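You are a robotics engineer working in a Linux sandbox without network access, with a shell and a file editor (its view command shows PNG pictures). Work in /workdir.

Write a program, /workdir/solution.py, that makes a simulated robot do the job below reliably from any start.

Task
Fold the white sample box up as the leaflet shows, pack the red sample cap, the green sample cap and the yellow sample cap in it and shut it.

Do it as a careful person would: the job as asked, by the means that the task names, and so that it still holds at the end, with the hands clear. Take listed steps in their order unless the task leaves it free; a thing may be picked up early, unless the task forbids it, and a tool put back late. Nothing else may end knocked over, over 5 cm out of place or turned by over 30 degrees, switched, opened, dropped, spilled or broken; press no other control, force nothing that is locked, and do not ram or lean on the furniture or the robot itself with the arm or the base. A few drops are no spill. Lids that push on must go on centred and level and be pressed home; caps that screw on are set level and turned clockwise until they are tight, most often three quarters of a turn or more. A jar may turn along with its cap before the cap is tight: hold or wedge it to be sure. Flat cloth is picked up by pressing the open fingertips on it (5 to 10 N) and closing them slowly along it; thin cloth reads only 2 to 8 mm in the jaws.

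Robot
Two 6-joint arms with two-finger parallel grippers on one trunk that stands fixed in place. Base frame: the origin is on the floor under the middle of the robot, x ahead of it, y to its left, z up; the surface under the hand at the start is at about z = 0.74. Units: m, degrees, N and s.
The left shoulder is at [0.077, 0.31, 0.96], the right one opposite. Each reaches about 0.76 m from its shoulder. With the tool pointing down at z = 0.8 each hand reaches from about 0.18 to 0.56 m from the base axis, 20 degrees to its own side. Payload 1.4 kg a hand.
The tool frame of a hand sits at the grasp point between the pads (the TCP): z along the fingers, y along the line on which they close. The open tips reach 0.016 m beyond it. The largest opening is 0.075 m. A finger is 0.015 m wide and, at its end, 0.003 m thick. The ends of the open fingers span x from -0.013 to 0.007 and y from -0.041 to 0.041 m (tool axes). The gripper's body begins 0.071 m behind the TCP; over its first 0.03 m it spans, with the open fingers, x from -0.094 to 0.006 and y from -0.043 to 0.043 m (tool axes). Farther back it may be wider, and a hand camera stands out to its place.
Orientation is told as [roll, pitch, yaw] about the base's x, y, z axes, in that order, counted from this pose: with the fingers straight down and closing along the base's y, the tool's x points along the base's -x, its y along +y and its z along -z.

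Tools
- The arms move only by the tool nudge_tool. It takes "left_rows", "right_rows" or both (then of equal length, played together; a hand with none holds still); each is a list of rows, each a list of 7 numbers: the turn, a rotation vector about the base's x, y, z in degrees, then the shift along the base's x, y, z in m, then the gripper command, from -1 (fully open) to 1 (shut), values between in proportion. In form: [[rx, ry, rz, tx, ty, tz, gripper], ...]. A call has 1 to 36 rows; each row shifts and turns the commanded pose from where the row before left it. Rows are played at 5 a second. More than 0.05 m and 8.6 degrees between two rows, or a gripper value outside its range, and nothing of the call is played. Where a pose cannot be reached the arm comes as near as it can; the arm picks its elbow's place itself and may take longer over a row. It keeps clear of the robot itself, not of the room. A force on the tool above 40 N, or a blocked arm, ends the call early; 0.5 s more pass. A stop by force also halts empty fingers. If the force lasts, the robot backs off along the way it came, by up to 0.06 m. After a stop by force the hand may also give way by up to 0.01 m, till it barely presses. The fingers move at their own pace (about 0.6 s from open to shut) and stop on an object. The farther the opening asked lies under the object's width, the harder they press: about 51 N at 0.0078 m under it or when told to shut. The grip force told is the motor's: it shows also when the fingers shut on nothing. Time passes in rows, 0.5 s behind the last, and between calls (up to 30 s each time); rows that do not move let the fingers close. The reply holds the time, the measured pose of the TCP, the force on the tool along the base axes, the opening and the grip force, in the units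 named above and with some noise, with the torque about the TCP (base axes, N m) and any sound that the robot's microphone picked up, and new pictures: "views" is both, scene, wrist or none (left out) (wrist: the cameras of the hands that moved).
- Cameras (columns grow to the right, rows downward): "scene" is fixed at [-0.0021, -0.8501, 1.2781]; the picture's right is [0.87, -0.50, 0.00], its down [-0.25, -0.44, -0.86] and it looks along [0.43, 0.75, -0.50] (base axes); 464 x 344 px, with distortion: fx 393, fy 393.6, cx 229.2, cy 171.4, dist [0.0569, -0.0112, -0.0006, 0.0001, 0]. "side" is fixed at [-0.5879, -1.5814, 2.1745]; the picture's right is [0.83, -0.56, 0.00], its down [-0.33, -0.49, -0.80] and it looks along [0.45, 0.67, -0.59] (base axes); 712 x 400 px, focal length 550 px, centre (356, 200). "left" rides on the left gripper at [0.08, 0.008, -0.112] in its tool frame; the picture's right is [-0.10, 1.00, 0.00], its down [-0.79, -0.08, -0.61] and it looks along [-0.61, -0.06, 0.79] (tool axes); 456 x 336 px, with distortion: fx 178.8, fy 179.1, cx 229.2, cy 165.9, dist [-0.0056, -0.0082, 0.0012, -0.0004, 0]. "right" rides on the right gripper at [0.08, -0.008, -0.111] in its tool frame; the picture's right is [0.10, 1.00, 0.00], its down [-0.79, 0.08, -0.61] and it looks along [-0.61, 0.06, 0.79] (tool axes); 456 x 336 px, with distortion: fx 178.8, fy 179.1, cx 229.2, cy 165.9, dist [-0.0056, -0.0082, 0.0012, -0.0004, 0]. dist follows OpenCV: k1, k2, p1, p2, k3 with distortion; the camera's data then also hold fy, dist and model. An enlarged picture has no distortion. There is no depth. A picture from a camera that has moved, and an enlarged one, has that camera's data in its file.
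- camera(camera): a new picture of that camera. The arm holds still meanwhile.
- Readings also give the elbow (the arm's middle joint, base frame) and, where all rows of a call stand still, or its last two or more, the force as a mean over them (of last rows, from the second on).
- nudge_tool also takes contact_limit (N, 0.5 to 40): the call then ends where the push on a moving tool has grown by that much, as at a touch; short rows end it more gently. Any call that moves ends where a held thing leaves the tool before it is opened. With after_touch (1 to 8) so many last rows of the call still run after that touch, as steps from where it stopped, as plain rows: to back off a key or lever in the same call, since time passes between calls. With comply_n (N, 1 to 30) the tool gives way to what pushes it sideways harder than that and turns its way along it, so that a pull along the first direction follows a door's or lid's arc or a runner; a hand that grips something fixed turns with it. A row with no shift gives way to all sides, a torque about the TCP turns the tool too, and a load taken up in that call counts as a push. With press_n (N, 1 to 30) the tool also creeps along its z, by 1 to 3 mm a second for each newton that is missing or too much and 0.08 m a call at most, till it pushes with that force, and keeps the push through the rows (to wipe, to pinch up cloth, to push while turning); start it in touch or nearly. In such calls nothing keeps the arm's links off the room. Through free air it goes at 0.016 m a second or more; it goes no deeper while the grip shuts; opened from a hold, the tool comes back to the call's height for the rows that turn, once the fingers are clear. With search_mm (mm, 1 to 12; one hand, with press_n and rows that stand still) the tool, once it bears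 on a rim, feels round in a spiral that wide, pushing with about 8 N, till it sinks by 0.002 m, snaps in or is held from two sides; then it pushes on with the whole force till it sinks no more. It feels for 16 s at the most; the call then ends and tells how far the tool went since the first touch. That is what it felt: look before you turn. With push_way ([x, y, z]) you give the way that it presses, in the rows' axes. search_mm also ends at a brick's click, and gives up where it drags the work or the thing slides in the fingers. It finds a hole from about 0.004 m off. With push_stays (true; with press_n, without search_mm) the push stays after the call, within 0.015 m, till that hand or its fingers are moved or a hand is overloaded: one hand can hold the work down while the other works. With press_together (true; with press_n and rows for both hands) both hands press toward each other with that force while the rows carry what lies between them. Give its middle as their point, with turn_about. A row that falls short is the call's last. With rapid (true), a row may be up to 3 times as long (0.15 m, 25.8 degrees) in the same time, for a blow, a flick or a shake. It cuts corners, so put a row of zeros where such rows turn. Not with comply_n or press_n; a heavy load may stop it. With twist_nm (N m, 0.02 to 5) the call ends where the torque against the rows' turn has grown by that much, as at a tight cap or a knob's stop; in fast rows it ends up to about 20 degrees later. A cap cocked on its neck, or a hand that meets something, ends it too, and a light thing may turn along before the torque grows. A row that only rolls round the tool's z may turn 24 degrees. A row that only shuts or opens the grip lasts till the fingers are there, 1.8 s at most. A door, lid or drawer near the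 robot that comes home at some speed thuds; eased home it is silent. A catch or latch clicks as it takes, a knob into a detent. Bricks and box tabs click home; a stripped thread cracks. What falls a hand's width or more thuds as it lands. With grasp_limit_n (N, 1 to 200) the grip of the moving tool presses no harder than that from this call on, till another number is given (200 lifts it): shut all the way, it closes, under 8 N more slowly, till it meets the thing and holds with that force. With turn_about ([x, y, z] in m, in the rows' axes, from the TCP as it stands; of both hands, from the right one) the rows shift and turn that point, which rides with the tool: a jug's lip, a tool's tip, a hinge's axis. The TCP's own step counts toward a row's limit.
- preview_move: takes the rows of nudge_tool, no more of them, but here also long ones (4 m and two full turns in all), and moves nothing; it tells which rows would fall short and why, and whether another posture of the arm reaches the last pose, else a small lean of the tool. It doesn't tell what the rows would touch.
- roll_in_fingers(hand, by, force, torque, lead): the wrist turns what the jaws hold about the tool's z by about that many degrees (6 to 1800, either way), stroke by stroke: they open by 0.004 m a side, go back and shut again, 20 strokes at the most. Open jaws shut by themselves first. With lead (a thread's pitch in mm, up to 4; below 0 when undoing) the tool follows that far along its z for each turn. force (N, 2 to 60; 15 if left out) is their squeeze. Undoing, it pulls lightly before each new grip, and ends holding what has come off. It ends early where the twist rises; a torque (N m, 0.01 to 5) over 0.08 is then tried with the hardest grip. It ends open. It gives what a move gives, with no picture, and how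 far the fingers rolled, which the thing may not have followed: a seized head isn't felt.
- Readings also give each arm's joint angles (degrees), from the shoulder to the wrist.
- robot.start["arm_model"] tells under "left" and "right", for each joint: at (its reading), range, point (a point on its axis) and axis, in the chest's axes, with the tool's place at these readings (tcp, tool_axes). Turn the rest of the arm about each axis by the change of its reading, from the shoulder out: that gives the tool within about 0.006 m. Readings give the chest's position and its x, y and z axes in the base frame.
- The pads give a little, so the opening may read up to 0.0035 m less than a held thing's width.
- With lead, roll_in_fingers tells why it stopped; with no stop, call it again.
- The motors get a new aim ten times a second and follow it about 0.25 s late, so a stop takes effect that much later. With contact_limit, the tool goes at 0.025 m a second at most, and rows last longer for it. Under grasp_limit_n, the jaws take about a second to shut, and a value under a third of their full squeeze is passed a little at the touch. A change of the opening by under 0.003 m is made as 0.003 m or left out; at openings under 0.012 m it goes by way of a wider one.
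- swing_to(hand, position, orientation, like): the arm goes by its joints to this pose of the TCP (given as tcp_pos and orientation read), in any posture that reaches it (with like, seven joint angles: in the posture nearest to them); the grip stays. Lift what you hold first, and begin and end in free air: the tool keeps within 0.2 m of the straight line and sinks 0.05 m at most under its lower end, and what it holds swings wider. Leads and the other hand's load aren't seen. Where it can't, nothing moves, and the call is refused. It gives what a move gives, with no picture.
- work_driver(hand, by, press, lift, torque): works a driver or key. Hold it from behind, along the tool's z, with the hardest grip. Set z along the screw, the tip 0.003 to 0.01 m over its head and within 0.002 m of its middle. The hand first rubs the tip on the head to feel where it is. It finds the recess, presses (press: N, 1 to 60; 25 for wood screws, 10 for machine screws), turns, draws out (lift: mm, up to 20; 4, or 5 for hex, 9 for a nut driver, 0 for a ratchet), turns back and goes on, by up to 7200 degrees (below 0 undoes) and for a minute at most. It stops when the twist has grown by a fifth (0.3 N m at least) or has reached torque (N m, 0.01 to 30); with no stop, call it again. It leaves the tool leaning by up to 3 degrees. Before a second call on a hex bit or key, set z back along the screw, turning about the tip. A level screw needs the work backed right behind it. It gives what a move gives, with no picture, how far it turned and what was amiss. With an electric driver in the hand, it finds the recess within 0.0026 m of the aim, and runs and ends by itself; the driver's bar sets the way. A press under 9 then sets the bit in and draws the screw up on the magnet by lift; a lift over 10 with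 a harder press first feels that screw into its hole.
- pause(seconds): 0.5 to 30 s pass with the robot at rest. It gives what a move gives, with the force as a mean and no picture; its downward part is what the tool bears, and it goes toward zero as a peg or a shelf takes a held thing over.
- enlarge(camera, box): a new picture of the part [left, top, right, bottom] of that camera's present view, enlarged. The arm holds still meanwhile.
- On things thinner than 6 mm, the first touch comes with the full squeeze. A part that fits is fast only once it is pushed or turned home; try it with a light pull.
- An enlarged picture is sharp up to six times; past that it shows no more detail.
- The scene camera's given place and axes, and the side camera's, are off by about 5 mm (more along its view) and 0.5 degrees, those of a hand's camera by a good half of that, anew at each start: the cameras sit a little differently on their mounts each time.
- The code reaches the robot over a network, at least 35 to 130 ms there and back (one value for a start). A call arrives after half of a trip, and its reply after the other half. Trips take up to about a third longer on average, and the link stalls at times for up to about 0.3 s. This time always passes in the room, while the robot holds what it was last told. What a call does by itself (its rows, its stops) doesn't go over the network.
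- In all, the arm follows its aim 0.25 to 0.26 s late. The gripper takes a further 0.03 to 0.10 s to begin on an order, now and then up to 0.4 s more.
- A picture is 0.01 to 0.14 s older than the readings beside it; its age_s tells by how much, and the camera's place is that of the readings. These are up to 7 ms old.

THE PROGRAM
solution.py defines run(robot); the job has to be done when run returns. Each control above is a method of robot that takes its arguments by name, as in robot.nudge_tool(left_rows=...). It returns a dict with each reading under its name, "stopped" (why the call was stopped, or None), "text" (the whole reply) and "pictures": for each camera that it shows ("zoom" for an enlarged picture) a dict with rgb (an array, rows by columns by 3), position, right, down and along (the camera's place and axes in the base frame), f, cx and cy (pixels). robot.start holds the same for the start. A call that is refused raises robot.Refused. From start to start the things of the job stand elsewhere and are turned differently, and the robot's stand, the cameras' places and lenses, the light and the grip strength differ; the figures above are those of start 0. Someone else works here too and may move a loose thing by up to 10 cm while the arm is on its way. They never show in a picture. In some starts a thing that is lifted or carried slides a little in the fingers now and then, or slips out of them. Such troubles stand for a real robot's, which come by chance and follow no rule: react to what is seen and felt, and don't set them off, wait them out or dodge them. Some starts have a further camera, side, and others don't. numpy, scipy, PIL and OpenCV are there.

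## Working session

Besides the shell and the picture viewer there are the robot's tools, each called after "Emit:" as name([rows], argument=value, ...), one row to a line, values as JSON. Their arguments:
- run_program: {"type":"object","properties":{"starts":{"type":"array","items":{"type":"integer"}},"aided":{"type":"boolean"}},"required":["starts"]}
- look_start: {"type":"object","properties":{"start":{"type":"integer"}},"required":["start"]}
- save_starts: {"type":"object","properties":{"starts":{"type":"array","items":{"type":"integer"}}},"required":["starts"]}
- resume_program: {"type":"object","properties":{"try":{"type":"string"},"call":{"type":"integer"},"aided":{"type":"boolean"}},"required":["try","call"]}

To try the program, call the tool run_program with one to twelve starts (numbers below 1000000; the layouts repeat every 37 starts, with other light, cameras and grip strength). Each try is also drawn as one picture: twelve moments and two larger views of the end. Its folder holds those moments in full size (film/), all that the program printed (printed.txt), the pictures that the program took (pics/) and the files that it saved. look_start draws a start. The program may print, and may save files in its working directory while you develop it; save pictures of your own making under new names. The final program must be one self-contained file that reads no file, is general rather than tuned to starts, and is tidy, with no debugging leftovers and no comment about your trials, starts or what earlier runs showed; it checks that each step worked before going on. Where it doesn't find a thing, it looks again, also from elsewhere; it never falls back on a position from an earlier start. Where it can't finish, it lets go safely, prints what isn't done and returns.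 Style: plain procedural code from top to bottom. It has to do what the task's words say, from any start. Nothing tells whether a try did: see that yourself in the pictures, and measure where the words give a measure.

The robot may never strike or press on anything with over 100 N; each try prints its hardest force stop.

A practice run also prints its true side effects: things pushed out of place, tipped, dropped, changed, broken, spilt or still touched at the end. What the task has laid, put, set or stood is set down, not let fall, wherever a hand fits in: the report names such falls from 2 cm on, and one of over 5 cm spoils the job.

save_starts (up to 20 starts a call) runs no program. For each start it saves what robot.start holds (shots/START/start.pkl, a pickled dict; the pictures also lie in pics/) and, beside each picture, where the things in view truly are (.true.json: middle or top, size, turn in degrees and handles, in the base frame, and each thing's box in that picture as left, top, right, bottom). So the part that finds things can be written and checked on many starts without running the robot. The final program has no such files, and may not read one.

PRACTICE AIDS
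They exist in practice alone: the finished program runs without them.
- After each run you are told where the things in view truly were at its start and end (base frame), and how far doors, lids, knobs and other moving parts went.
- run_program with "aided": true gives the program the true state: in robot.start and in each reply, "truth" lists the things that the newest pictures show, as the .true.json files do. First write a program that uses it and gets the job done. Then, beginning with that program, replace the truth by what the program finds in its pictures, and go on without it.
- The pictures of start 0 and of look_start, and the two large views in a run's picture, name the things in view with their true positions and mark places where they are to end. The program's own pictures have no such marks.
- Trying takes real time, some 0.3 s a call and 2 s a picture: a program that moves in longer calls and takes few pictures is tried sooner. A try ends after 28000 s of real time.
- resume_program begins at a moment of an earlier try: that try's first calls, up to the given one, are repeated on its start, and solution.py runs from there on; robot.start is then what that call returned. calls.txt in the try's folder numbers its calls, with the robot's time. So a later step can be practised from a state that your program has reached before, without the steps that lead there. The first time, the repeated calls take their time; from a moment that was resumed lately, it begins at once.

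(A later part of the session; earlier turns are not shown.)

```bash
cd /workdir; cat src/a_base.py src/b_move.py
```

```text
"""Fold the mailer box as its leaflet shows, pack the three sample caps and shut the lid.

Lengths are in mm, angles in degrees and forces in N. The box frame has its origin under the middle of the box's
floor, y toward the lid and z up. The hand cameras fit a hinged model of the card to each picture; that gives the
box's place, its fold angles and the errors of the arms' readings. The arms are soft, so a wanted force is made by
commanding the pose that the joints' springs need for it.
"""
import re
from collections import namedtuple
from types import SimpleNamespace

import cv2
import numpy as np
from numpy.linalg import inv, norm
from scipy.spatial.transform import Rotation

HANDS = ('left', 'right')
X, Y, Z = np.eye(3)
TIP = 16 * Z
TABLE_Z = 740
POINTING_DOWN = np.diag([-1., 1, -1])
JOINTS = [0, 1, 3, 4, 5, 6]
STIFFNESS = np.array([80, 80, 80, 10, 10, 10]) * 1000.
CAP_RADIUS, CAP_HEIGHT = 29, 26
COLOURS = ('red', 'green', 'yellow')

S = SimpleNamespace()


class Mishap(Exception):
    """A move went wrong; the step can be tried again."""


class Failed(Exception):
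    """The job can't be finished."""


# ---------------------------------------------------------------- geometry

def rot(v):
    return Rotation.from_rotvec(np.radians(np.asarray(v, float))).as_matrix()


def rotvec(R):
    return np.degrees(Rotation.from_matrix(R[:3, :3]).as_rotvec())


def frame(R=np.eye(3), p=(0, 0, 0)):
    T = np.eye(4)
    T[:3, :3], T[:3, 3] = R, p
    return T


def twist(x):
    return frame(rot(x[3:6]), x[:3])


def turn_about(point, v):
    R = rot(v)
    return frame(R, point - R @ point)


def flat_frame(x, y, yaw, z=TABLE_Z):
    return frame(rot(yaw * Z), (x, y, z))


def apply(T, P):
    return np.asarray(P, float) @ T[:3, :3].T + T[:3, 3]


def vec(x=0, y=0, z=0):
    return np.array([x, y, z], float)


def unit(v):
    return v / np.maximum(norm(v, axis=-1, keepdims=True), 1e-9)


def cos_sin(a):
    return np.cos(np.radians(a)), np.sin(np.radians(a))


def wrap(a):
    return (a + 180) % 360 - 180


def other(h):
    return 'left' if h == 'right' else 'right'


# ---------------------------------------------------------------- the arms and their errors

def read_pose(h):
    R = Rotation.from_euler('xyz', S.reading[h + '_orientation'], degrees=True).as_matrix()
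    return frame(R @ POINTING_DOWN, np.array(S.reading[h + '_tcp_pos']) * 1000)


def read_joints(h):
    return np.array(S.reading[h + '_joint angles'])[JOINTS]


def opening(h):
    return S.reading[h + '_gripper_width'] * 1000


def nearest_rotation(A):
    U, _, V = np.linalg.svd(A)
    return U @ V


def arm_model(start, h):
    m = start['arm_model'][h]
    chest = frame(nearest_rotation(np.array(start['chest axes']).T), np.array(start['chest position']) * 1000)
    tool = chest @ frame(nearest_rotation(np.array(m['tool_axes']).T), np.array(m['tcp']) * 1000)
    return SimpleNamespace(at=np.array(m['at'])[JOINTS], range=np.array(m['range'])[JOINTS], tool=tool,
                           points=apply(chest, np.array(m['point'])[JOINTS] * 1000),
                           axes=unit(np.array(m['axis'])[JOINTS] @ chest[:3, :3].T))


def forward(h, q):
    """The tool's pose, and a point and the axis of each joint."""
    m = S.arm[h]
    T, points, axes = np.eye(4), np.zeros((6, 3)), np.zeros((6, 3))
    for i, R in enumerate(rot(m.axes * (q - m.at)[:, None])):
        points[i], axes[i] = apply(T, m.points[i]), T[:3, :3] @ m.axes[i]
        T = T @ frame(R, m.points[i] - R @ m.points[i])
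    return T @ m.tool, points, axes


def inverse(h, T):
    """Joint angles for a pose, and by how much they miss it."""
    m = S.arm[h]
    d = T[:3, 3] - m.points[0]
    q = np.array([np.degrees(np.arctan2(d[1], d[0])) * m.axes[0, 2], 45, 85, 40, 90, 0])
    for _ in range(50):
        now, points, axes = forward(h, q)
        e = np.r_[T[:3, 3] - now[:3, 3], 200 * np.radians(rotvec(T @ inv(now)))]
        if norm(e) < 0.05:
            break
        J = np.c_[np.cross(axes, now[:3, 3] - points), 200 * axes].T
        dq = np.degrees(np.linalg.solve(J.T @ J + 10 * np.eye(6), J.T @ e))
        q = np.clip(q + dq * min(1, 20 / np.abs(dq).max()), *m.range.T)
    return q, norm(e)


# The estimate holds the box's x, y, yaw and z, and for each arm: joint offsets, joint scale errors, the error of
# its base, and what is left over at the hand in its present posture.
ARM_PART = {'left': slice(4, 28), 'right': slice(28, 52)}
ARM_SPREAD = np.array([1, 1, 1.5, 2, 2, 3] + [0.5] * 6 + [2.5, 2.5, 2.5, 0.4, 1, 0.3] + [1.2] * 3 + [0.4] * 3)


def box_frame(x=None):
    return flat_frame(*(S.estimate if x is None else x)[:4])


def true_pose(h, T, q, x=None):
    e = (S.estimate if x is None else x)[ARM_PART[h]]
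    base = frame(p=S.arm[h].points[0])
    return (base @ twist(e[12:18]) @ inv(base) @ forward(h, q + e[:6] + e[6:12] * np.radians(q))[0]
            @ inv(forward(h, q)[0]) @ T @ twist(e[18:]))


def hand_in_box(h):
    return inv(box_frame()) @ true_pose(h, read_pose(h), read_joints(h))


def where(h, at=TIP):
    return apply(hand_in_box(h), at)


def hand_parts(w):
    """Convex parts of a hand in its tool frame: the fingers, then the body."""
    tip = [(7, 0, 16), (-6, 0, 16), (7, 3, 16), (-6, 3, 16)]
    middle = [(7, 0, -12), (7, 8, -12), (-32, 0, -12), (-32, 8, -12)]
    root = [(7, 0, -64), (7, 29, -64), (-96, 0, -55), (-96, 12, -55)]
    fingers = [(np.array(p, float) + w / 2 * Y) * [1, s, 1] for p in (tip + middle, middle + root) for s in (1, -1)]
    return fingers + [np.array([(x, y, z) for x in (8, -96) for y in (-46, 46) for z in (-60, -150)], float)]


CAMERA_BODY = np.array([(x, y, z) for x in (68, 110) for y in (-24, 24) for z in (-102, -140)], float)

# ---------------------------------------------------------------- motion

# An aim puts the tool's point `at` on P with the orientation R (box frame), the jaws at w, pushing with F.
Aim = namedtuple('Aim', 'P R w F at', defaults=(0, vec(), TIP))


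def pointing(camera, *leans):
    """Fingers down with the camera toward that azimuth of the box; then the body leans toward (x, y), pair by pair."""
    R = rot((camera + 180) * Z) @ POINTING_DOWN
    for x, y in leans:
        R = rot((-y, x, 0)) @ R
    return R


def fingertip(R, toward, w):
    """The tip of the finger that lies toward the given direction."""
    return TIP + np.sign(R[:, 1] @ toward) * w / 2 * Y


def shifted(a, d):
    return a._replace(P=a.P + d, F=vec())


def wanted_pose(a):
    return box_frame() @ frame(a.R, a.P - a.R @ a.at)


def in_reach(h, a):
    T = wanted_pose(a)
    q, miss = inverse(h, T @ inv(true_pose(h, T, inverse(h, T)[0])) @ T)
    return miss < 1 and q[2] > 33 and np.abs(q[:, None] - S.arm[h].range).min() > 4


def trunk_gap(a):
    """How far the hand and its camera keep off the plate that carries the arms."""
    P = apply(wanted_pose(a), np.vstack(hand_parts(75) + [CAMERA_BODY]))
    return np.hypot(np.maximum(P[:, 0] - 150, 0), np.maximum(P[:, 2] - 860, 0)).min()


def eased(h, a, also=(), most=30):
    """The aim's orientation, leant toward the shoulder as far as the reach asks."""
    d = unit((apply(inv(box_frame()), S.arm[h].points[0]) - a.P) * [1, 1, 0])
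    for lean in np.arange(0, most + 1, 3):
        R = rot(lean * np.cross(Z, d)) @ a.R
        if all(in_reach(h, a._replace(P=P, R=R)) for P in (a.P, *also)):
            break
    return R


def springs(h, q, a):
    """The joints' deflection that makes an aim's force, and the share of it at which the arm isn't taken for blocked."""
    now, points, axes = forward(h, q)
    J = np.cross(axes, apply(now, a.at) - points)
    give = J @ box_frame()[:3, :3] @ a.F / STIFFNESS
    return np.degrees(give), 68 / max(norm(give @ J) - 2.7 * norm(a.F), 68)


def unstretched(h, T, at):
    """The elbow must not get to its stop, so the hand leans about its point `at` toward the shoulder as far as that asks."""
    P = apply(T, at)
    axis = np.cross(Z, unit((S.arm[h].points[0] - P) * [1, 1, 0]))
    for lean in range(21):
        leant = turn_about(P, lean * axis) @ T
        if inverse(h, leant)[0][2] > 18:
            break
    return leant


def command(h, a):
    """The pose to command for an aim, and the jaws' opening."""
    T = wanted_pose(a)
    q, _ = inverse(h, T)
    give, share = springs(h, q, a)
    T = forward(h, q + share * give)[0] @ inv(forward(h, q)[0]) @ T @ inv(true_pose(h, T, q)) @ T
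    return unstretched(h, frame(p=S.bias[h][:3]) @ turn_about(apply(T, a.at), S.bias[h][3:]) @ T, a.at), a.w


def call(name, **arguments):
    try:
        reply = getattr(S.robot, name)(**arguments)
    except S.robot.Refused as refusal:
        raise Mishap(str(refusal))
    if 'left_tcp_pos' in reply:
        S.reading = reply
    S.clicks += sum(str(v).count('click') for k, v in reply.items() if 'sound' in k or 'heard' in k)
    return reply


def part_way(A, B, t):
    return frame(rot(t * rotvec(B @ inv(A))) @ A[:3, :3], A[:3, 3] + t * (B - A)[:3, 3])


def steps_to(h, goals, step, turn):
    out, last = [], S.sent[h][0]
    for T, w in goals:
        n = max(1, int(np.ceil(max(norm((T - last)[:3, 3]) / step, norm(rotvec(T @ inv(last))) / turn) - 1e-6)))
        out += [(part_way(last, T, i / n), w) for i in range(1, n + 1)]
        last = T
    return out


def row_between(A, B, w):
    return [float(v) for v in (*rotvec(B @ inv(A)), *(B - A)[:3, 3] / 1000, np.clip(1 - w / 37.5, -1, 1))]


def play(goals, step=20, turn=8, wait=0, **options):
    """Send commanded poses as rows, the hands in step. A row that falls short ends its call; the rest is sent anew."""
    paths = {h: steps_to(h, G, step, turn) for h, G in goals.items()}
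    n = max(map(len, paths.values())) + wait
    paths = {h: path + path[-1:] * (n - len(path)) for h, path in paths.items()}
    for _ in range(n // 36 + 4):
        poses = {h: [S.sent[h]] + steps_to(h, path[:36], 49, 8.5)[:36] for h, path in paths.items()}
        count = max(map(len, poses.values())) - 1
        poses = {h: P + P[-1:] * (count + 1 - len(P)) for h, P in poses.items()}
        rows = {h + '_rows': [row_between(A, B, w) for (A, _), (B, w) in zip(P, P[1:])] for h, P in poses.items()}
        reply = call('nudge_tool', **rows, **options)
        short = {h: re.search(r'row (\d+):.*?short by ([\d.]+) m and ([\d.]+)', str(v)) for h in paths
                 for k, v in reply.items() if k.startswith(h + ' hand out of reach')}
        count = min([count] + [int(m[1]) for m in short.values() if m])
        for h, P in poses.items():
            (A, _), (B, w) = P[count - 1:count + 1]
            if short.get(h):
                missed = (1000 * float(short[h][2]) + 3 * float(short[h][3])) / (
                    norm((B - A)[:3, 3]) + 3 * norm(rotvec(B @ inv(A))) + 0.1)
                B = part_way(B, A, min(missed, 1))
            S.sent[h] = read_pose(h) if reply.get('stopped') else B, w
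            S.lost[h] |= bool(reply.get('stopped') or short.get(h))
        if reply.get('stopped'):
            raise Mishap(reply['stopped'])
        paths = {h: path[count:] for h, path in paths.items()}
        if not any(paths.values()):
            return
    raise Mishap('an arm cannot get to where it is wanted')


def take_stock(h):
    """In free air a hand stands where it was sent. Where the sum of its rows is in doubt, it is sent there by its joints."""
    T, (sent, w) = read_pose(h), S.sent[h]
    if S.lost[h] or norm((T - sent)[:3, 3]) > 9 or norm(rotvec(T @ inv(sent))) > 3:
        angles = Rotation.from_matrix(sent[:3, :3] @ POINTING_DOWN).as_euler('xyz', degrees=True)
        S.sent[h] = T, w
        if norm((T - sent)[:3, 3]) > 45:
            raise Mishap('the %s hand is held up' % h)
        reply = call('swing_to', hand=h, position=(sent[:3, 3] / 1000).tolist(), orientation=angles.tolist(),
                     like=list(S.reading[h + '_joint angles']))
        if reply.get('stopped'):
            raise Mishap(reply['stopped'])
        S.sent[h], S.lost[h] = (sent, w), False


def move(h, *aims, steady=True, **options):
    """Move one hand through its aims. A hand that holds the box down answers the push, and the box follows it."""
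    goals, o = {h: [command(h, a) for a in aims]}, other(h)
    if S.holding[o] and steady:
        goals[o] = [holding_command(o, -0.8 * aims[-1].F)]
    play(goals, **options)
    if S.holding[o]:
        now = apply(box_frame(), where(o))
        S.estimate[:2] += (now - S.held_at)[:2]
        S.held_at = now


def learn(h, a, gain=1., most=60):
    """Take the hand's lag behind an aim into its later commands."""
    T, B = hand_in_box(h), box_frame()[:3, :3]
    e = a.P - apply(T, a.at)
    S.bias[h] = S.bias[h] + gain * np.r_[B @ e, B @ rotvec(a.R @ T[:3, :3].T)]
    S.bias[h][:3] *= min(1, most / max(norm(S.bias[h][:3]), 1e-6))
    S.bias[h][3:] = np.clip(S.bias[h][3:], -12, 12)
    return norm(e)


def forget(h):
    S.bias[h] = np.zeros(6)


def settle(h, a, times=2, step=15):
    for i in range(times):
        move(h, a, step=step, wait=1)
        miss = learn(h, a, 0.7 if i else 1)
        if miss > 25:
            raise Mishap('the %s hand is held up' % h)
        if miss < 1.5:
            break


def trace(h, aims, gain=0.7, most=40, step=15, limit=28, **options):
    for a in aims:
        move(h, a, step=step, turn=5, wait=1, **options)
        if learn(h, a, gain, most) > limit:
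            raise Mishap('the %s hand is held up' % h)


def lowest(T):
    return apply(T, np.vstack(hand_parts(40) + [CAMERA_BODY]))[:, 2].min() - S.estimate[3]


def travel(h, a, clear=75):
    """Go through free air by the joints, with the hand kept above everything on the table."""
    forget(h)
    start, (goal, w) = S.sent[h][0], command(h, a)
    q0, q1 = inverse(h, start)[0], inverse(h, goal)[0]
    wrists = forward(h, q0)[1][3], forward(h, q1)[1][3]
    n = int(max(np.abs(q1 - q0).max() / 7, norm((goal - start)[:3, 3]) / 35)) + 1
    path = [start]
    for t in np.arange(1, n) / n:
        T, points, _ = forward(h, q0 + t * (q1 - q0))
        path.append(frame(p=(1 - t) * wrists[0] + t * wrists[1] - points[3]) @ T)
    path = [unstretched(h, frame(p=max(0, clear - lowest(T)) * Z) @ T, TIP) for T in path + [goal]]
    play({h: [(T, w) for T in path + [goal]]}, step=40, turn=8.4, wait=1)
    take_stock(h)


def from_table(P, R):
    """An aim given in the robot's base frame, with heights above the table."""
    B = inv(box_frame())
    return Aim(apply(B, P + S.estimate[3] * Z), B[:3, :3] @ R)


def park(h, clear=75):
    release(h)
    a = from_table(vec(280, 380 if h == 'left' else -380, 200), POINTING_DOWN)
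    if norm(where(h) - a.P) > 30:
        travel(h, a._replace(w=75), clear)


def holding_command(h, side=vec()):
    q, _ = inverse(h, wanted_pose(S.holding[h]))
    for share in np.arange(1, 0.3, -0.05):
        a = S.holding[h]._replace(F=side * [1, 1, 0] + share * S.holding[h].F)
        if springs(h, q, a)[1] == 1:
            break
    return command(h, a)


def hold(h, P, R, force=18):
    """Press the card down on the table with the shut fingertips."""
    if S.holding[h] and norm(S.holding[h].P - P) < 1:
        return
    release(h)
    a = Aim(P, eased(h, Aim(P, R), [P + 70 * Z]), F=-force * Z)
    travel(h, shifted(a, 70 * Z))
    look(h)
    move(h, shifted(a, 8 * Z), step=25)
    move(h, a._replace(F=-2 * Z), step=4, wait=1)
    S.holding[h] = a
    play({h: [holding_command(h)]}, step=25, wait=1)
    S.held_at = apply(box_frame(), where(h))


def release(h):
    a, S.holding[h] = S.holding[h], None
    if a:
        move(h, shifted(a, 0), shifted(a, 85 * Z), step=25)


def back_off():
    """Stop pushing, let go, and lift both hands straight up."""
    S.holding = dict.fromkeys(HANDS)
    for h in HANDS:
        T, w = read_pose(h), opening(h)
        if w > 1 and S.reading[h + '_grasp_force'] > 3:
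            w = min(75, w + 18)
        forget(h)
        try:
            play({h: [(T, w)]}, step=30, wait=3, grasp_limit_n=200)
            play({h: [(unstretched(h, frame(p=max(0, 90 - lowest(T)) * Z) @ T, TIP), w)]}, step=15, wait=1)
        except Mishap as trouble:
            print('While backing off:', trouble)
```

```bash
cd /workdir; cat src/c_see.py
```

```text
# ---------------------------------------------------------------- the card

def panel(parent, corners, folds, cuts=()):
    """A convex panel of the flat card; its first edge is its hinge. `cuts` are further edges: start, end, outward."""
    V = np.array(corners, float)
    E = np.roll(V, -1, 0) - V
    N = unit(E[:, ::-1] * [1, -1])
    N *= np.sign(((V - V.mean(0)) * N).sum(1))[:, None]
    edges = [(V[i], E[i], N[i], i in folds) for i in range(len(V))]
    edges += [(np.array(a), np.subtract(b, a), n, False) for a, b, n in cuts]
    rim = []
    for start, e, n, fold in edges:
        k = max(1, int(norm(e) / 5))
        rim += [(*(start + e * (j + 0.5) / k), *n, fold) for j in range(k)]
    return SimpleNamespace(parent=parent, corners=V, normals=N, offsets=(V * N).sum(1), rim=np.array(rim),
                           axis=np.cross(vec(*-N[0]), Z), hinge=vec(*V[0], 1.5))


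def band(parent, half, y0, y1, folds, end=None, cuts=()):
    return panel(parent, [(-half, y0), (half, y0), (end or half, y1), (-(end or half), y1)], folds, cuts)


def card_model():
    slots = [((x, -84.5 + 2.4 * s), (x + 36, -84.5 + 2.4 * s), (0, -s)) for x in (-65.5, 29.5) for s in (1, -1)]
    tabs = [((x, -200), (x + 34, -200), (0, -1)) for x in (-64, 30)]
    card = {'floor': band(None, 86.4, -91.6, 91.6, (0, 1, 2, 3), cuts=slots),
            'front': band('floor', 88, -91.6, -142.6, (0, 2)),
            'top': band('front', 83.5, -142.6, -149.6, (0, 2)),
            'inner': band('top', 83.5, -149.6, -197, (0,), 82, tabs),
            'back': band('floor', 87, 91.6, 142.6, (0, 2)),
            'lid': band('back', 82, 142.6, 316, (0, 1, 2, 3)),
            'flap': band('lid', 77, 316, 359, (0,), 66)}
    inner = card['inner']
    inner.rim = inner.rim[(inner.rim[:, 1] != -197) | (np.abs(np.abs(inner.rim[:, 0]) - 47) > 19)]
    for s in (1, -1):
        def ear(t, end):
            corners = [(89.7, 88.2), (136.1, 88.2), (136.1, 127), (126, end), (89.7, end)]
            return panel(('side', s), np.multiply(corners, (s, t)), (0,))
        wing = [(82, 146), (82, 309), (125.5, 292), (125.5, 196.5), (116, 175), (103, 159), (93, 151.5)]
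        side = [(86.4, -88.2), (86.4, 88.2), (138, 88.2), (138, -88.2)]
        card['side', s] = panel('floor', np.multiply(side, (s, 1)), (0, 1, 3))
        card['ear', s, -1], card['ear', s, 1] = ear(-1, 147), ear(1, 145.5)
        card['wing', s] = panel('lid', np.multiply(wing, (s, 1)), (0,))
    return card


CARD = card_model()
PANELS = list(CARD)
HINGES = PANELS[1:]


def carried_by(name):
    """The panel and all that hang on it."""
    return [name] + [k for n in HINGES if CARD[n].parent == name for k in carried_by(n)]


def panel_frames(angles):
    F = {'floor': np.eye(4)}
    for n in HINGES:
        F[n] = F[CARD[n].parent] @ turn_about(CARD[n].hinge, CARD[n].axis * angles[n])
    return F


def card_corners(angles):
    F = panel_frames(angles)
    return [apply(F[n], np.c_[p.corners, np.full(len(p.corners), 1.5)]) for n, p in CARD.items()]


def first_hit(F, eye, P, own, grow):
    """How far along the rays from the eye to P (1 at P) another panel is met."""
    nearest = np.full(len(P), np.inf)
    for j, (n, p) in enumerate(CARD.items()):
        e, D = apply(inv(F[n]), eye), (P - eye) @ F[n][:3, :3]
        t = (1.5 - e[2]) / np.where(np.abs(D[:, 2]) < 1e-6, 1e-6, D[:, 2])
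        inside = ((e[:2] + t[:, None] * D[:, :2]) @ p.normals.T < p.offsets + grow).all(1)
        nearest = np.where(inside & (t > 0) & (own != j), np.minimum(nearest, t), nearest)
    return nearest


def outline(view, C, angles, leave_out=()):
    """Points at which a camera at C sees white card end against the table or a cut edge. Undersides are too dark."""
    F, eye, rows = panel_frames(angles), C[:3, 3], []
    for j, (n, p) in enumerate(CARD.items()):
        e, k = apply(inv(F[n]), eye), len(p.rim)
        up = np.sign(e[2] - 1.5)
        if n not in leave_out and up * F[n][2, 2] > -0.4:
            P, N = np.c_[p.rim[:, :2], np.full(k, 1.5 + 1.5 * up)], np.c_[p.rim[:, 2:4], np.zeros(k)]
            out = unit(np.cross(np.cross(N, Z), e - P))
            out *= np.sign(np.einsum('ni,ni->n', out, N - 0.05 * up * Z))[:, None]
            rows.append(np.c_[apply(F[n], P), apply(F[n], P - 3 * up * Z), out @ F[n][:3, :3].T, np.full(k, j),
                              p.rim[:, 4], -3 * up * out[:, 2], 45 * (out * N).sum(1)])
    A = np.vstack(rows)
    Q = apply(inv(C), A[:, :3])
    A = A[(Q[:, 2] > 20) & (np.abs(Q[:, :2]).max(1) < 1.6 * Q[:, 2]) & (sample(view.hidden, project(view, Q), 1) < 0.01)]
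    P, back, out, (own, fold, cut_width, face_width) = A[:, :3], A[:, 3:6], A[:, 6:9], A[:, 9:].T
    far = norm(P - eye, axis=1)
    pixel = far / view.f
    aside = 3 * out * pixel[:, None]
    seen = first_hit(F, eye, P, own, 1) > 1 - 2.5 / far
    cut = (fold == 0) & (cut_width > 1.2 * pixel) & (first_hit(F, eye, (P + 2 * back) / 3, own, 0.3) > 1 - 1 / far)
    white = (face_width > 3 * pixel) | np.isfinite(first_hit(F, eye, P - aside, own, -1))
    first = seen & white & (cut | np.isinf(first_hit(F, eye, P + aside, own, 1)))
    behind = first_hit(F, eye, back + aside, own, -1)
    second = seen & cut & np.isfinite(behind) & (behind > 1 + 8 / far)
    ok = np.r_[np.flatnonzero(first), np.flatnonzero(second)]
    P, out = np.vstack([P[first], back[second]]), np.vstack([out[first], -out[second]])
    Q = apply(inv(C), P)
    U = project(view, Q)
    D = np.stack([(project(view, Q + 0.01 * r) - U) / 0.01 for r in C[:3, :3]], -1)
    across = unit(np.einsum('nij,nj->ni', D, np.cross(out, P - eye))[:, ::-1] * [1, -1])
    across *= np.sign(np.einsum('ni,nij,nj->n', across, D, out))[:, None]
    return SimpleNamespace(P=P, U=U, across=across, gradient=np.einsum('ni,nij->nj', across, D), frames=F,
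                           panel=own[ok].astype(int), noise=np.hypot(0.6, (0.5 + 0.5 * fold[ok]) / pixel[ok]))


# ---------------------------------------------------------------- pictures

def project(view, Q):
    z = np.maximum(Q[..., 2], 1e-6)
    x, y = np.clip(Q[..., 0] / z, -1.9, 1.9), np.clip(Q[..., 1] / z, -1.9, 1.9)
    k1, k2, p1, p2, k3 = view.dist
    r = x * x + y * y
    return np.stack([view.f * (x * k + 2 * p1 * x * y + p2 * (r + 2 * x * x)) + view.cx,
                     view.fy * (y * k + p1 * (r + 2 * y * y) + 2 * p2 * x * y) + view.cy], -1)


def sample(image, U, outside=0):
    V = U.reshape(-1, 2).astype(np.float32)
    grid = np.vstack([V, np.zeros((1000 - len(V) % 1000, 2), np.float32)]).reshape(-1, 1000, 2)
    values = cv2.remap(image.astype(np.float32), grid, None, cv2.INTER_LINEAR, borderValue=outside)
    return values.ravel()[:len(V)].reshape(U.shape[:-1])


def peak_shift(profile, i):
    k = np.arange(len(i))
    i = np.clip(i, 1, profile.shape[1] - 2)
    a, b, c = profile[k, i - 1], profile[k, i], profile[k, i + 1]
    return np.clip(0.5 * (a - c) / np.minimum(a - 2 * b + c, -1e-6), -1, 1)


def make_view(h, picture):
    """A picture split into what tells white card from brown table, with the robot's own parts masked."""
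    rgb = cv2.GaussianBlur(picture['rgb'].astype(np.float32), (0, 0), 0.6)
    R, G, B = rgb.transpose(2, 0, 1)
    warm, off = (R - B) / (R + B + 20), np.abs(G - (R + B) / 2)
    brown = (warm > 0.19) & (warm < 0.6) & (off < 0.2 * (R - B))
    ratio = np.median(B[brown] / R[brown]) if brown.sum() > 500 else 0.45
    view = SimpleNamespace(h=h, T=read_pose(h), q=read_joints(h), w=opening(h), rgb=rgb, warm=warm, brown=brown,
                           white=B - ratio * R, pale=(np.abs(warm - 0.02) < 0.14) & (off < 0.08 * G + 4) & (G > 85),
                           f=picture['f'], fy=picture.get('fy', picture['f']), cx=picture['cx'], cy=picture['cy'],
                           dist=picture.get('dist', np.zeros(5)))
    if h not in S.mount:
        axes = nearest_rotation(np.array([picture[k] for k in ('right', 'down', 'along')]).T)
        S.mount[h] = inv(view.T) @ frame(axes, np.array(picture['position']) * 1000)
    if view.w > 50 and len(S.mounts_seen[h]) < 5:
        S.mounts_seen[h].append(fit_mount(view))
        places, weights = zip(*S.mounts_seen[h])
        S.mount[h][:3, 3] = np.average(places, 0, np.array(weights) ** 8 + 1e-9)
    o = other(h)
    T, points, _ = forward(o, read_joints(o))
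    cube = 40 * np.array([(x, y, z) for x in (1, -1) for y in (1, -1) for z in (1, -1)])
    wrist = apply(T, (-44, 0, -150))
    links = [np.vstack([a + cube, b + cube]) for a, b in ((wrist, points[3]), (points[3], points[2]))]
    theirs = [apply(T, P) for P in hand_parts(opening(o)) + [CAMERA_BODY]] + links
    mask = np.zeros(R.shape, np.uint8)
    for P in hand_parts(view.w) + [apply(inv(view.T), P) for P in theirs]:
        Q = apply(inv(S.mount[h]), P)
        Q = Q[Q[:, 2] > 3]
        if len(Q) > 2:
            cv2.fillConvexPoly(mask, cv2.convexHull(project(view, Q).round().astype(np.int32)), 1)
    view.hidden = cv2.dilate(mask, np.ones((5, 5), np.uint8)).astype(np.float32)
    return view


def take_view(h):
    """A picture lags behind a move, so the arm rests first."""
    call('pause', seconds=0.5)
    return make_view(h, call('camera', camera=h)['pictures'][h])


def camera_pose(view, x=None):
    return true_pose(view.h, view.T, view.q, x) @ S.mount[view.h]


def fit_mount(view):
    """Where the camera truly sits on its hand, from the outline of the open fingers; and how well that fits."""
    zi, zo = np.arange(14, -21, -3.), np.arange(14, -29, -3.)
    inner = np.c_[np.interp(-zi, [-14, -8, 20], [-7, -13, -38.4]), np.interp(-zi, [-14, 0, 20], [0.3, 0.6, 1.8]), zi]
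    outer = np.c_[6 + 0 * zo, np.interp(-zo, [-14, -8, 11, 28], [2.8, 4, 7.3, 14.3]), zo]
    P = np.vstack([inner, outer, (6, 1.2, 14.9)]) + view.w / 2 * Y
    along = np.array([(0.68, 0, 0.73)] * len(zi) + [(0, -0.25, 0.97)] * len(zo) + [Y])
    out = np.array([-Y] * len(zi) + [Y] * len(zo) + [Z])
    P, along, out = [np.vstack([A, A * [1, -1, 1]]) for A in (P, along, out)]
    M, x = S.mount[view.h], vec()

    def pixels(x, P):
        return project(view, apply(inv(M), P) - x)

    for reach in (10, 7, 4, 3, 3):
        U, t = pixels(x, P), np.arange(-reach, reach + 0.1, 0.5)
        n = unit((pixels(x, P + along) - U)[:, ::-1] * [1, -1])
        n *= np.sign(((pixels(x, P + out) - U) * n).sum(1))[:, None]
        deep, inside, outside = [sample(view.rgb[..., 0], U[:, None] + (t + d)[:, None] * n[:, None])
                                 for d in (-2, -0.8, 0.8)]
        rise = (outside - inside) * (deep < 115)
        r = t[rise.argmax(1)] + 0.5 * peak_shift(rise, rise.argmax(1))
        J, d = np.stack([((pixels(x + e, P) - U) * n).sum(1) for e in np.eye(3)], 1), vec()
        for scale in (0.5, 0.3, 0.2, 0.15):
            w = np.clip(rise.max(1) / 25, 0, 1) ** 2 / (1 + ((r - J @ d) / (scale * reach)) ** 2)
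            d = np.linalg.solve(J.T @ (J * w[:, None]) + 0.01 * np.eye(3), J.T @ (w * r) - 0.01 * x)
        x = x + d
    return apply(M, x), (np.abs(r - J @ d) < 0.7).mean()


def find_edges(view, o, spread):
    """For each outline point: how far across the outline a step from white to brown or dark lies, and how clear it is."""
    t = np.arange(-np.ceil(2.5 * spread.max()) - 2, np.ceil(2.5 * spread.max()) + 2.5)
    G = o.U[:, None] + t[:, None] * o.across[:, None]
    white, warm, red, t = sample(view.white, G), sample(view.warm, G), sample(view.rgb[..., 0], G), t[2:-2]
    drop, inside = white[:, 1:-3] - white[:, 3:-1], np.minimum(warm[:, :-4], warm[:, 1:-3])
    browner = (np.maximum(warm[:, 3:-1], warm[:, 4:]) - inside) / 0.08
    darker = (0.75 - red[:, 4:] / (red[:, :-4] + 1)) / 0.15 * (red[:, :-4] > 80)
    tint = np.clip(np.maximum(browner, darker), 0, 1)
    clear = np.clip(5 * drop / (np.maximum(white[:, :-4], white[:, 1:-3]).clip(0) + 25), 0, 1) * tint
    clear *= (inside < 0.17) & (sample(view.hidden, G, 1)[:, 2:-2] < 0.01) & (np.abs(t) <= 2.5 * spread[:, None] + 0.5)
    clear[:, 1:-1] *= (drop[:, 1:-1] >= drop[:, :-2]) & (drop[:, 1:-1] > drop[:, 2:])
    clear[:, [0, -1]] = 0
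    i = (clear * np.exp(-0.5 * (t / (1.6 * spread[:, None])) ** 2)).argmax(1)
    return t[i] + peak_shift(drop, i), clear[np.arange(len(i)), i]


def unknown_panels(but=None):
    return [k for n in S.unknown if n != but for k in carried_by(n)]


def fit_card(view, C0, cov, seed=0):
    """Refine the camera's pose in the box frame, and the doubtful hinge angles, on the card's edges.

    With a seed the fit begins at a random one of the likely poses.
    """
    leave_out = unknown_panels()
    free = [n for n in HINGES if S.doubt[n] > 0 and n not in leave_out]
    moves = np.array([[p in carried_by(n) for n in free] for p in PANELS], float)
    prior = np.diag([0.] * 6 + [S.doubt[n] ** -2. for n in free])
    prior[:6, :6] = inv(cov)
    unsure = inv(prior)
    x = bool(seed) * np.linalg.cholesky(unsure) @ np.random.default_rng(seed).normal(size=len(prior))

    def posed(x):
        return SimpleNamespace(C=frame(rot(x[3:6]) @ C0[:3, :3], C0[:3, 3] + x[:3]), shift=x[:6], hits=0, share=0, score=0,
                               angles={**S.angle, **{n: S.angle[n] + a for n, a in zip(free, x[6:])}})

    fit = posed(x)
    for turn in range(10):
        o = outline(view, fit.C, fit.angles, leave_out)
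        if len(o.P) < 10:
            return fit
        swings = [np.cross(o.frames[n][:3, :3] @ CARD[n].axis, o.P - apply(o.frames[n], CARD[n].hinge)) for n in free]
        J = np.column_stack([-o.gradient, np.radians(np.cross(o.gradient, o.P - fit.C[:3, 3]))]
                            + [np.radians((s * o.gradient).sum(1)) * moves[o.panel, i] for i, s in enumerate(swings)])
        spread = np.clip(np.sqrt(np.einsum('ni,ij,nj->n', J, unsure, J)), 1.2, 9)
        r, clear = find_edges(view, o, spread)
        d = np.zeros(len(x))
        for scale in (1, 0.7, 0.5, 0.35, 0.35):
            w = clear / (6 * o.noise ** 2) / (1 + ((r - J @ d) / np.maximum(scale * spread, 1.5 * o.noise)) ** 2) ** 2
            post = inv(J.T @ (J * w[:, None]) + prior)
            d = post @ (J.T @ (w * r) - prior @ x)
        x, unsure = x + d, 0.25 * unsure + post
        fit = posed(x)
        if turn >= 3 and np.abs(J @ d).max() < 0.3 and spread.max() < 2.5:
            break
    hit = (clear > 0.15) & (np.abs(r - J @ d) < 2.2 * o.noise)
    fit.cov, fit.doubt = post[:6, :6], dict(zip(free, np.sqrt(np.diag(post))[6:]))
    fit.hits, fit.share, fit.score = hit.sum(), hit.mean(), hit.sum() - (~hit).sum() - x @ prior @ x
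    return fit


def scan_hinge(view, C, name):
    """The angle of a hinge, out of all it may have, that fits the picture best."""
    angles = np.arange(*S.unknown[name], 2.5)
    scores = -np.minimum(((angles - S.angle[name]) / 12) ** 2, 3)
    for i, a in enumerate(angles):
        o = outline(view, C, {**S.angle, name: a}, unknown_panels(but=name))
        if len(o.P):
            r, clear = find_edges(view, o, np.full(len(o.P), 1.4))
            scores[i] += (np.minimum(2 * clear, 1) * np.exp(-0.5 * (r / (o.noise + 1)) ** 2) - 0.35).sum()
    rivals = scores[np.abs(angles - angles[scores.argmax()]) > 15]
    return angles[scores.argmax()], scores.max() - (rivals.max() if len(rivals) else -np.inf)


def expect(name, angle, doubt=3, anywhere=None):
    """Note what a hinge should have come to; `anywhere` is the range in which to search for it."""
    S.angle[name], S.doubt[name] = angle, doubt
    if anywhere:
        S.unknown[name] = anywhere


def may_have_moved(mm, degrees):
    S.cov[:3, :3] += np.diag([mm, mm, degrees]) ** 2


def predicted_camera(view):
    """The camera's pose in the box frame, how it depends on the estimate, and the estimate's covariance."""
    part = ARM_PART[view.h]
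    rest = np.arange(part.stop - 6, part.stop)
    x, cov = S.estimate.copy(), S.cov.copy()
    x[rest], cov[rest], cov[:, rest] = 0, 0, 0
    cov[rest, rest] = ARM_SPREAD[-6:] ** 2
    C, H = inv(box_frame(x)) @ camera_pose(view, x), np.zeros((6, len(x)))
    for i in [0, 1, 2, 3, *range(part.start, part.stop)]:
        y = x + 0.05 * np.eye(len(x))[i]
        D = inv(box_frame(y)) @ camera_pose(view, y)
        H[:, i] = np.r_[(D - C)[:3, 3], rotvec(D @ inv(C))] / 0.05
    return C, H, x, cov


def fits(fit):
    return fit.hits >= 30 and fit.share > 0.62 or fit.hits >= 15 and fit.share > 0.85


def best_fit(view, C, H, cov):
    """Fit the card where it should be; if that isn't clearly right, also from other guesses and as if it had slid."""
    best = None
    for seed, (mm, degrees) in enumerate([(2, 0.7)] * 4 + [(14, 4)] * 20):
        prior = cov + np.diag(np.r_[mm, mm, degrees, np.zeros(len(cov) - 3)] ** 2)
        fit = fit_card(view, C, H @ prior @ H.T, seed * (seed != 4))
        fit.prior, fit.score = prior, fit.score - 0.7 * mm - 3 * bool(seed)
        if best is None or (fits(fit), fit.score) > (fits(best), best.score):
            best = fit
        if best.share > 0.88 and best.hits > 60:
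            break
    return best


def absorb(view):
    """Update the box, the hinges and the arm's errors from a view. False if the card isn't where it was expected."""
    C, H, x, cov = predicted_camera(view)
    fit = best_fit(view, C, H, cov)
    if not fits(fit):
        return False
    scanned = [n for n in HINGES if n in S.unknown]
    for name in scanned:
        if name not in unknown_panels(but=name):
            angle, margin = scan_hinge(view, fit.C, name)
            if margin > 3.5:
                expect(name, angle)
                del S.unknown[name]
    if len(S.unknown) < len(scanned):
        again = best_fit(view, C, H, cov)
        fit = again if fits(again) else fit
    V = H @ fit.prior @ H.T
    gain = fit.prior @ H.T @ inv(V)
    S.estimate, S.cov = x + gain @ fit.shift, fit.prior + gain @ (fit.cov - V) @ gain.T
    S.angle = dict(fit.angles)
    S.doubt.update({n: max(d, 1.) for n, d in fit.doubt.items()})
    for h in HANDS:
        if S.holding[h]:
            S.held_at = apply(box_frame(), where(h))
    return True


GRID_X, GRID_Y, CELL = np.arange(60, 900, 5.), np.arange(-850, 600, 5.), 5.
GRID = np.stack(np.meshgrid(GRID_X, GRID_Y, indexing='ij'), -1)


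def from_above(view, image):
    """A picture laid on the table's plane; zero where the view shows nothing of it."""
    Q = apply(inv(camera_pose(view)), np.dstack([GRID, np.full(GRID.shape[:2], S.estimate[3])]))
    U = project(view, Q)
    good = (Q[..., 2] > 20) & (np.abs(Q[..., :2]).max(-1) < 1.6 * Q[..., 2]) & (norm(Q, axis=-1) < 720)
    return sample(image, U) * good * (sample(view.hidden, U, 1) < 0.01)


def draw(polygons, origin, shape):
    mask = np.zeros(shape, np.uint8)
    for P in polygons:
        cv2.fillConvexPoly(mask, ((P[:, :2] - origin)[:, ::-1] / CELL * 16).round().astype(np.int32), 1, shift=4)
    return mask


def grown(mask, mm):
    return cv2.distanceTransform((mask == 0).astype(np.uint8), cv2.DIST_L2, 5) * CELL <= mm


def search(view, yaws):
    """Look for the box anywhere in a view, by its shape against the table, and take the place that fits best."""
    seen = from_above(view, view.pale * 1. - view.brown).astype(np.float32)
    seen = np.pad(seen, 80)
    eye = apply(inv(box_frame()), camera_pose(view)[:3, 3])
    shadow = [eye + (P - eye) * eye[2] / np.maximum(eye[2] - P[:, 2:], 0.4 * eye[2]) for P in card_corners(S.angle)]
    found = []
    for yaw in yaws:
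        inside = draw([P @ rot(yaw * Z).T for P in shadow], -400, (161, 161)) > 0
        shape = 0.25 * inside + 0.75 * (inside & grown(~inside, 25)) - (grown(inside, 25) & ~inside)
        score = cv2.matchTemplate(seen, shape.astype(np.float32), cv2.TM_CCORR)
        found.append((score.max(), *GRID[np.unravel_index(score.argmax(), score.shape)], yaw))
    before, tried = (S.estimate.copy(), S.cov.copy()), []
    S.cov[:3], S.cov[:, :3] = 0, 0
    may_have_moved(12, 3)
    for _, *place in sorted(found, reverse=True):
        if len(tried) < 4 and all(abs(wrap(place[2] - t[2][2])) > 12 for t in tried):
            S.estimate[:3] = place
            C, H, _, cov = predicted_camera(view)
            fit = fit_card(view, C, H @ cov @ H.T)
            tried.append((fits(fit), fit.hits * fit.share, place))
    good, score, S.estimate[:3] = max(tried)
    if good and score > 60 and absorb(view):
        return True
    S.estimate, S.cov = before
    return False


def glance(h):
    """Note the box and the caps from where the hand is. False if the box isn't seen where it was expected."""
    view = take_view(h)
    found = absorb(view)
    see_caps([view])
    return found


def look(h, all_folds=False):
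    """Look at the box, from higher up and from the sides if need be, and come back."""
    start, here = S.sent[h], Aim(where(h), hand_in_box(h)[:3, :3], S.sent[h][1])
    for d in (vec(), vec(0, 0, 40), vec(45, 0, 55), vec(-45, 0, 55)):
        if d.any():
            a = shifted(here, d)._replace(R=eased(h, shifted(here, d), most=18))
            if not in_reach(h, a):
                continue
            move(h, a, step=30, wait=1)
        if glance(h) and not (all_folds and S.unknown):
            if d.any() and not all_folds:
                play({h: [start]}, wait=1)
            return
    raise Mishap('the %s camera does not see the box and its folds' % h)


def inspect(h):
    look(h, all_folds=True)


def colour_mask(view, colour):
    R, G, B = view.rgb.transpose(2, 0, 1)
    mask = {'red': (R > 40) & (R - G > 0.42 * R) & (np.abs(G - B) < 0.26 * (R - B)),
            'green': (G > 25) & (G - R > 0.15 * G) & (G - B > 0.2 * G),
            'yellow': (R > 50) & (G - B > 0.46 * R) & (G > 0.66 * R) & (G < 1.1 * R)}[colour]
    return cv2.morphologyEx((mask & (view.hidden == 0)).astype(np.uint8), cv2.MORPH_CLOSE, np.ones((3, 3), np.uint8))


def fit_cap(eye, rays, f):
    """A cap's middle from the rays that graze it, and how much of it is seen. Its size helps to tell how far it is.

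    The cap's outer wall takes on the table's colour, so an outline that falls short there counts for little.
    """
    def ends(z):
        return [(eye + rays * (z + up - eye[2]) / rays[:, 2:])[:, :2] for up in (1, CAP_HEIGHT)]

    P = vec(*np.vstack(ends(S.estimate[3])).mean(0), S.estimate[3])
    for scale in (20, 20, 12, 8, 5, 3, 2, 2, 2, 2):
        (low, high), pixel, drop = ends(P[2]), norm(P - eye) / f, eye[2] - P[2]
        t = np.clip(((P[:2] - low) * (high - low)).sum(1) / (((high - low) ** 2).sum(1) + 1e-6), 0, 1)
        d = low + t[:, None] * (high - low) - P[:2]
        r, n = norm(d, axis=1) - CAP_RADIUS + pixel, unit(d)
        wall_missed = (t < 0.9) & (r < -pixel)
        w = np.where(wall_missed, 0.03, 1) / (1 + (r / scale) ** 2) ** 2
        J = np.c_[n, np.full(len(n), CAP_RADIUS / drop)]
        prior = vec(0.5, 0.5, (w.sum() + 1) * (0.075 * scale * pixel) ** 2)
        step = np.linalg.solve(J.T @ (J * w[:, None]) + np.diag(prior), J.T @ (w * r) - prior * (P[2] - S.estimate[3]) * Z)
        P = P + vec(*step[:2]) + min(step[2] / drop, 0.3) * (eye - P)
    close = np.abs(r) < 1.5 + 1.2 * pixel
    share = len(np.unique(np.arctan2(*n[close].T) // (np.pi / 12))) / 24
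    return P[:2], share * (close.mean() > 0.4 and pixel < 4.2 and abs(P[2] - S.estimate[3]) < 15)


def find_cap(view, colour):
    """The best of the patches of that colour that are shaped like a cap."""
    C, best = camera_pose(view), (None, 0)
    K = np.array([[view.f, 0, view.cx], [0, view.fy, view.cy], [0, 0, 1]])
    covered = cv2.dilate(view.hidden, np.ones((5, 5), np.uint8))
    for contour in cv2.findContours(colour_mask(view, colour), cv2.RETR_EXTERNAL, cv2.CHAIN_APPROX_NONE)[0]:
        U = contour[:, 0].astype(float)
        U = U[(sample(covered, U + 2, 1) + sample(covered, U - 2, 1)) < 0.01]
        if len(U) < 20:
            continue
        rays = np.c_[cv2.undistortPoints(U[:, None], K, np.array(view.dist, float))[:, 0], np.ones(len(U))] @ C[:3, :3].T
        if rays[:, 2].max() < -0.1:
            middle, share = fit_cap(C[:3, 3], rays, view.f)
            if middle[0] > S.edge and share > best[1]:
                best = middle, share
    return best
```

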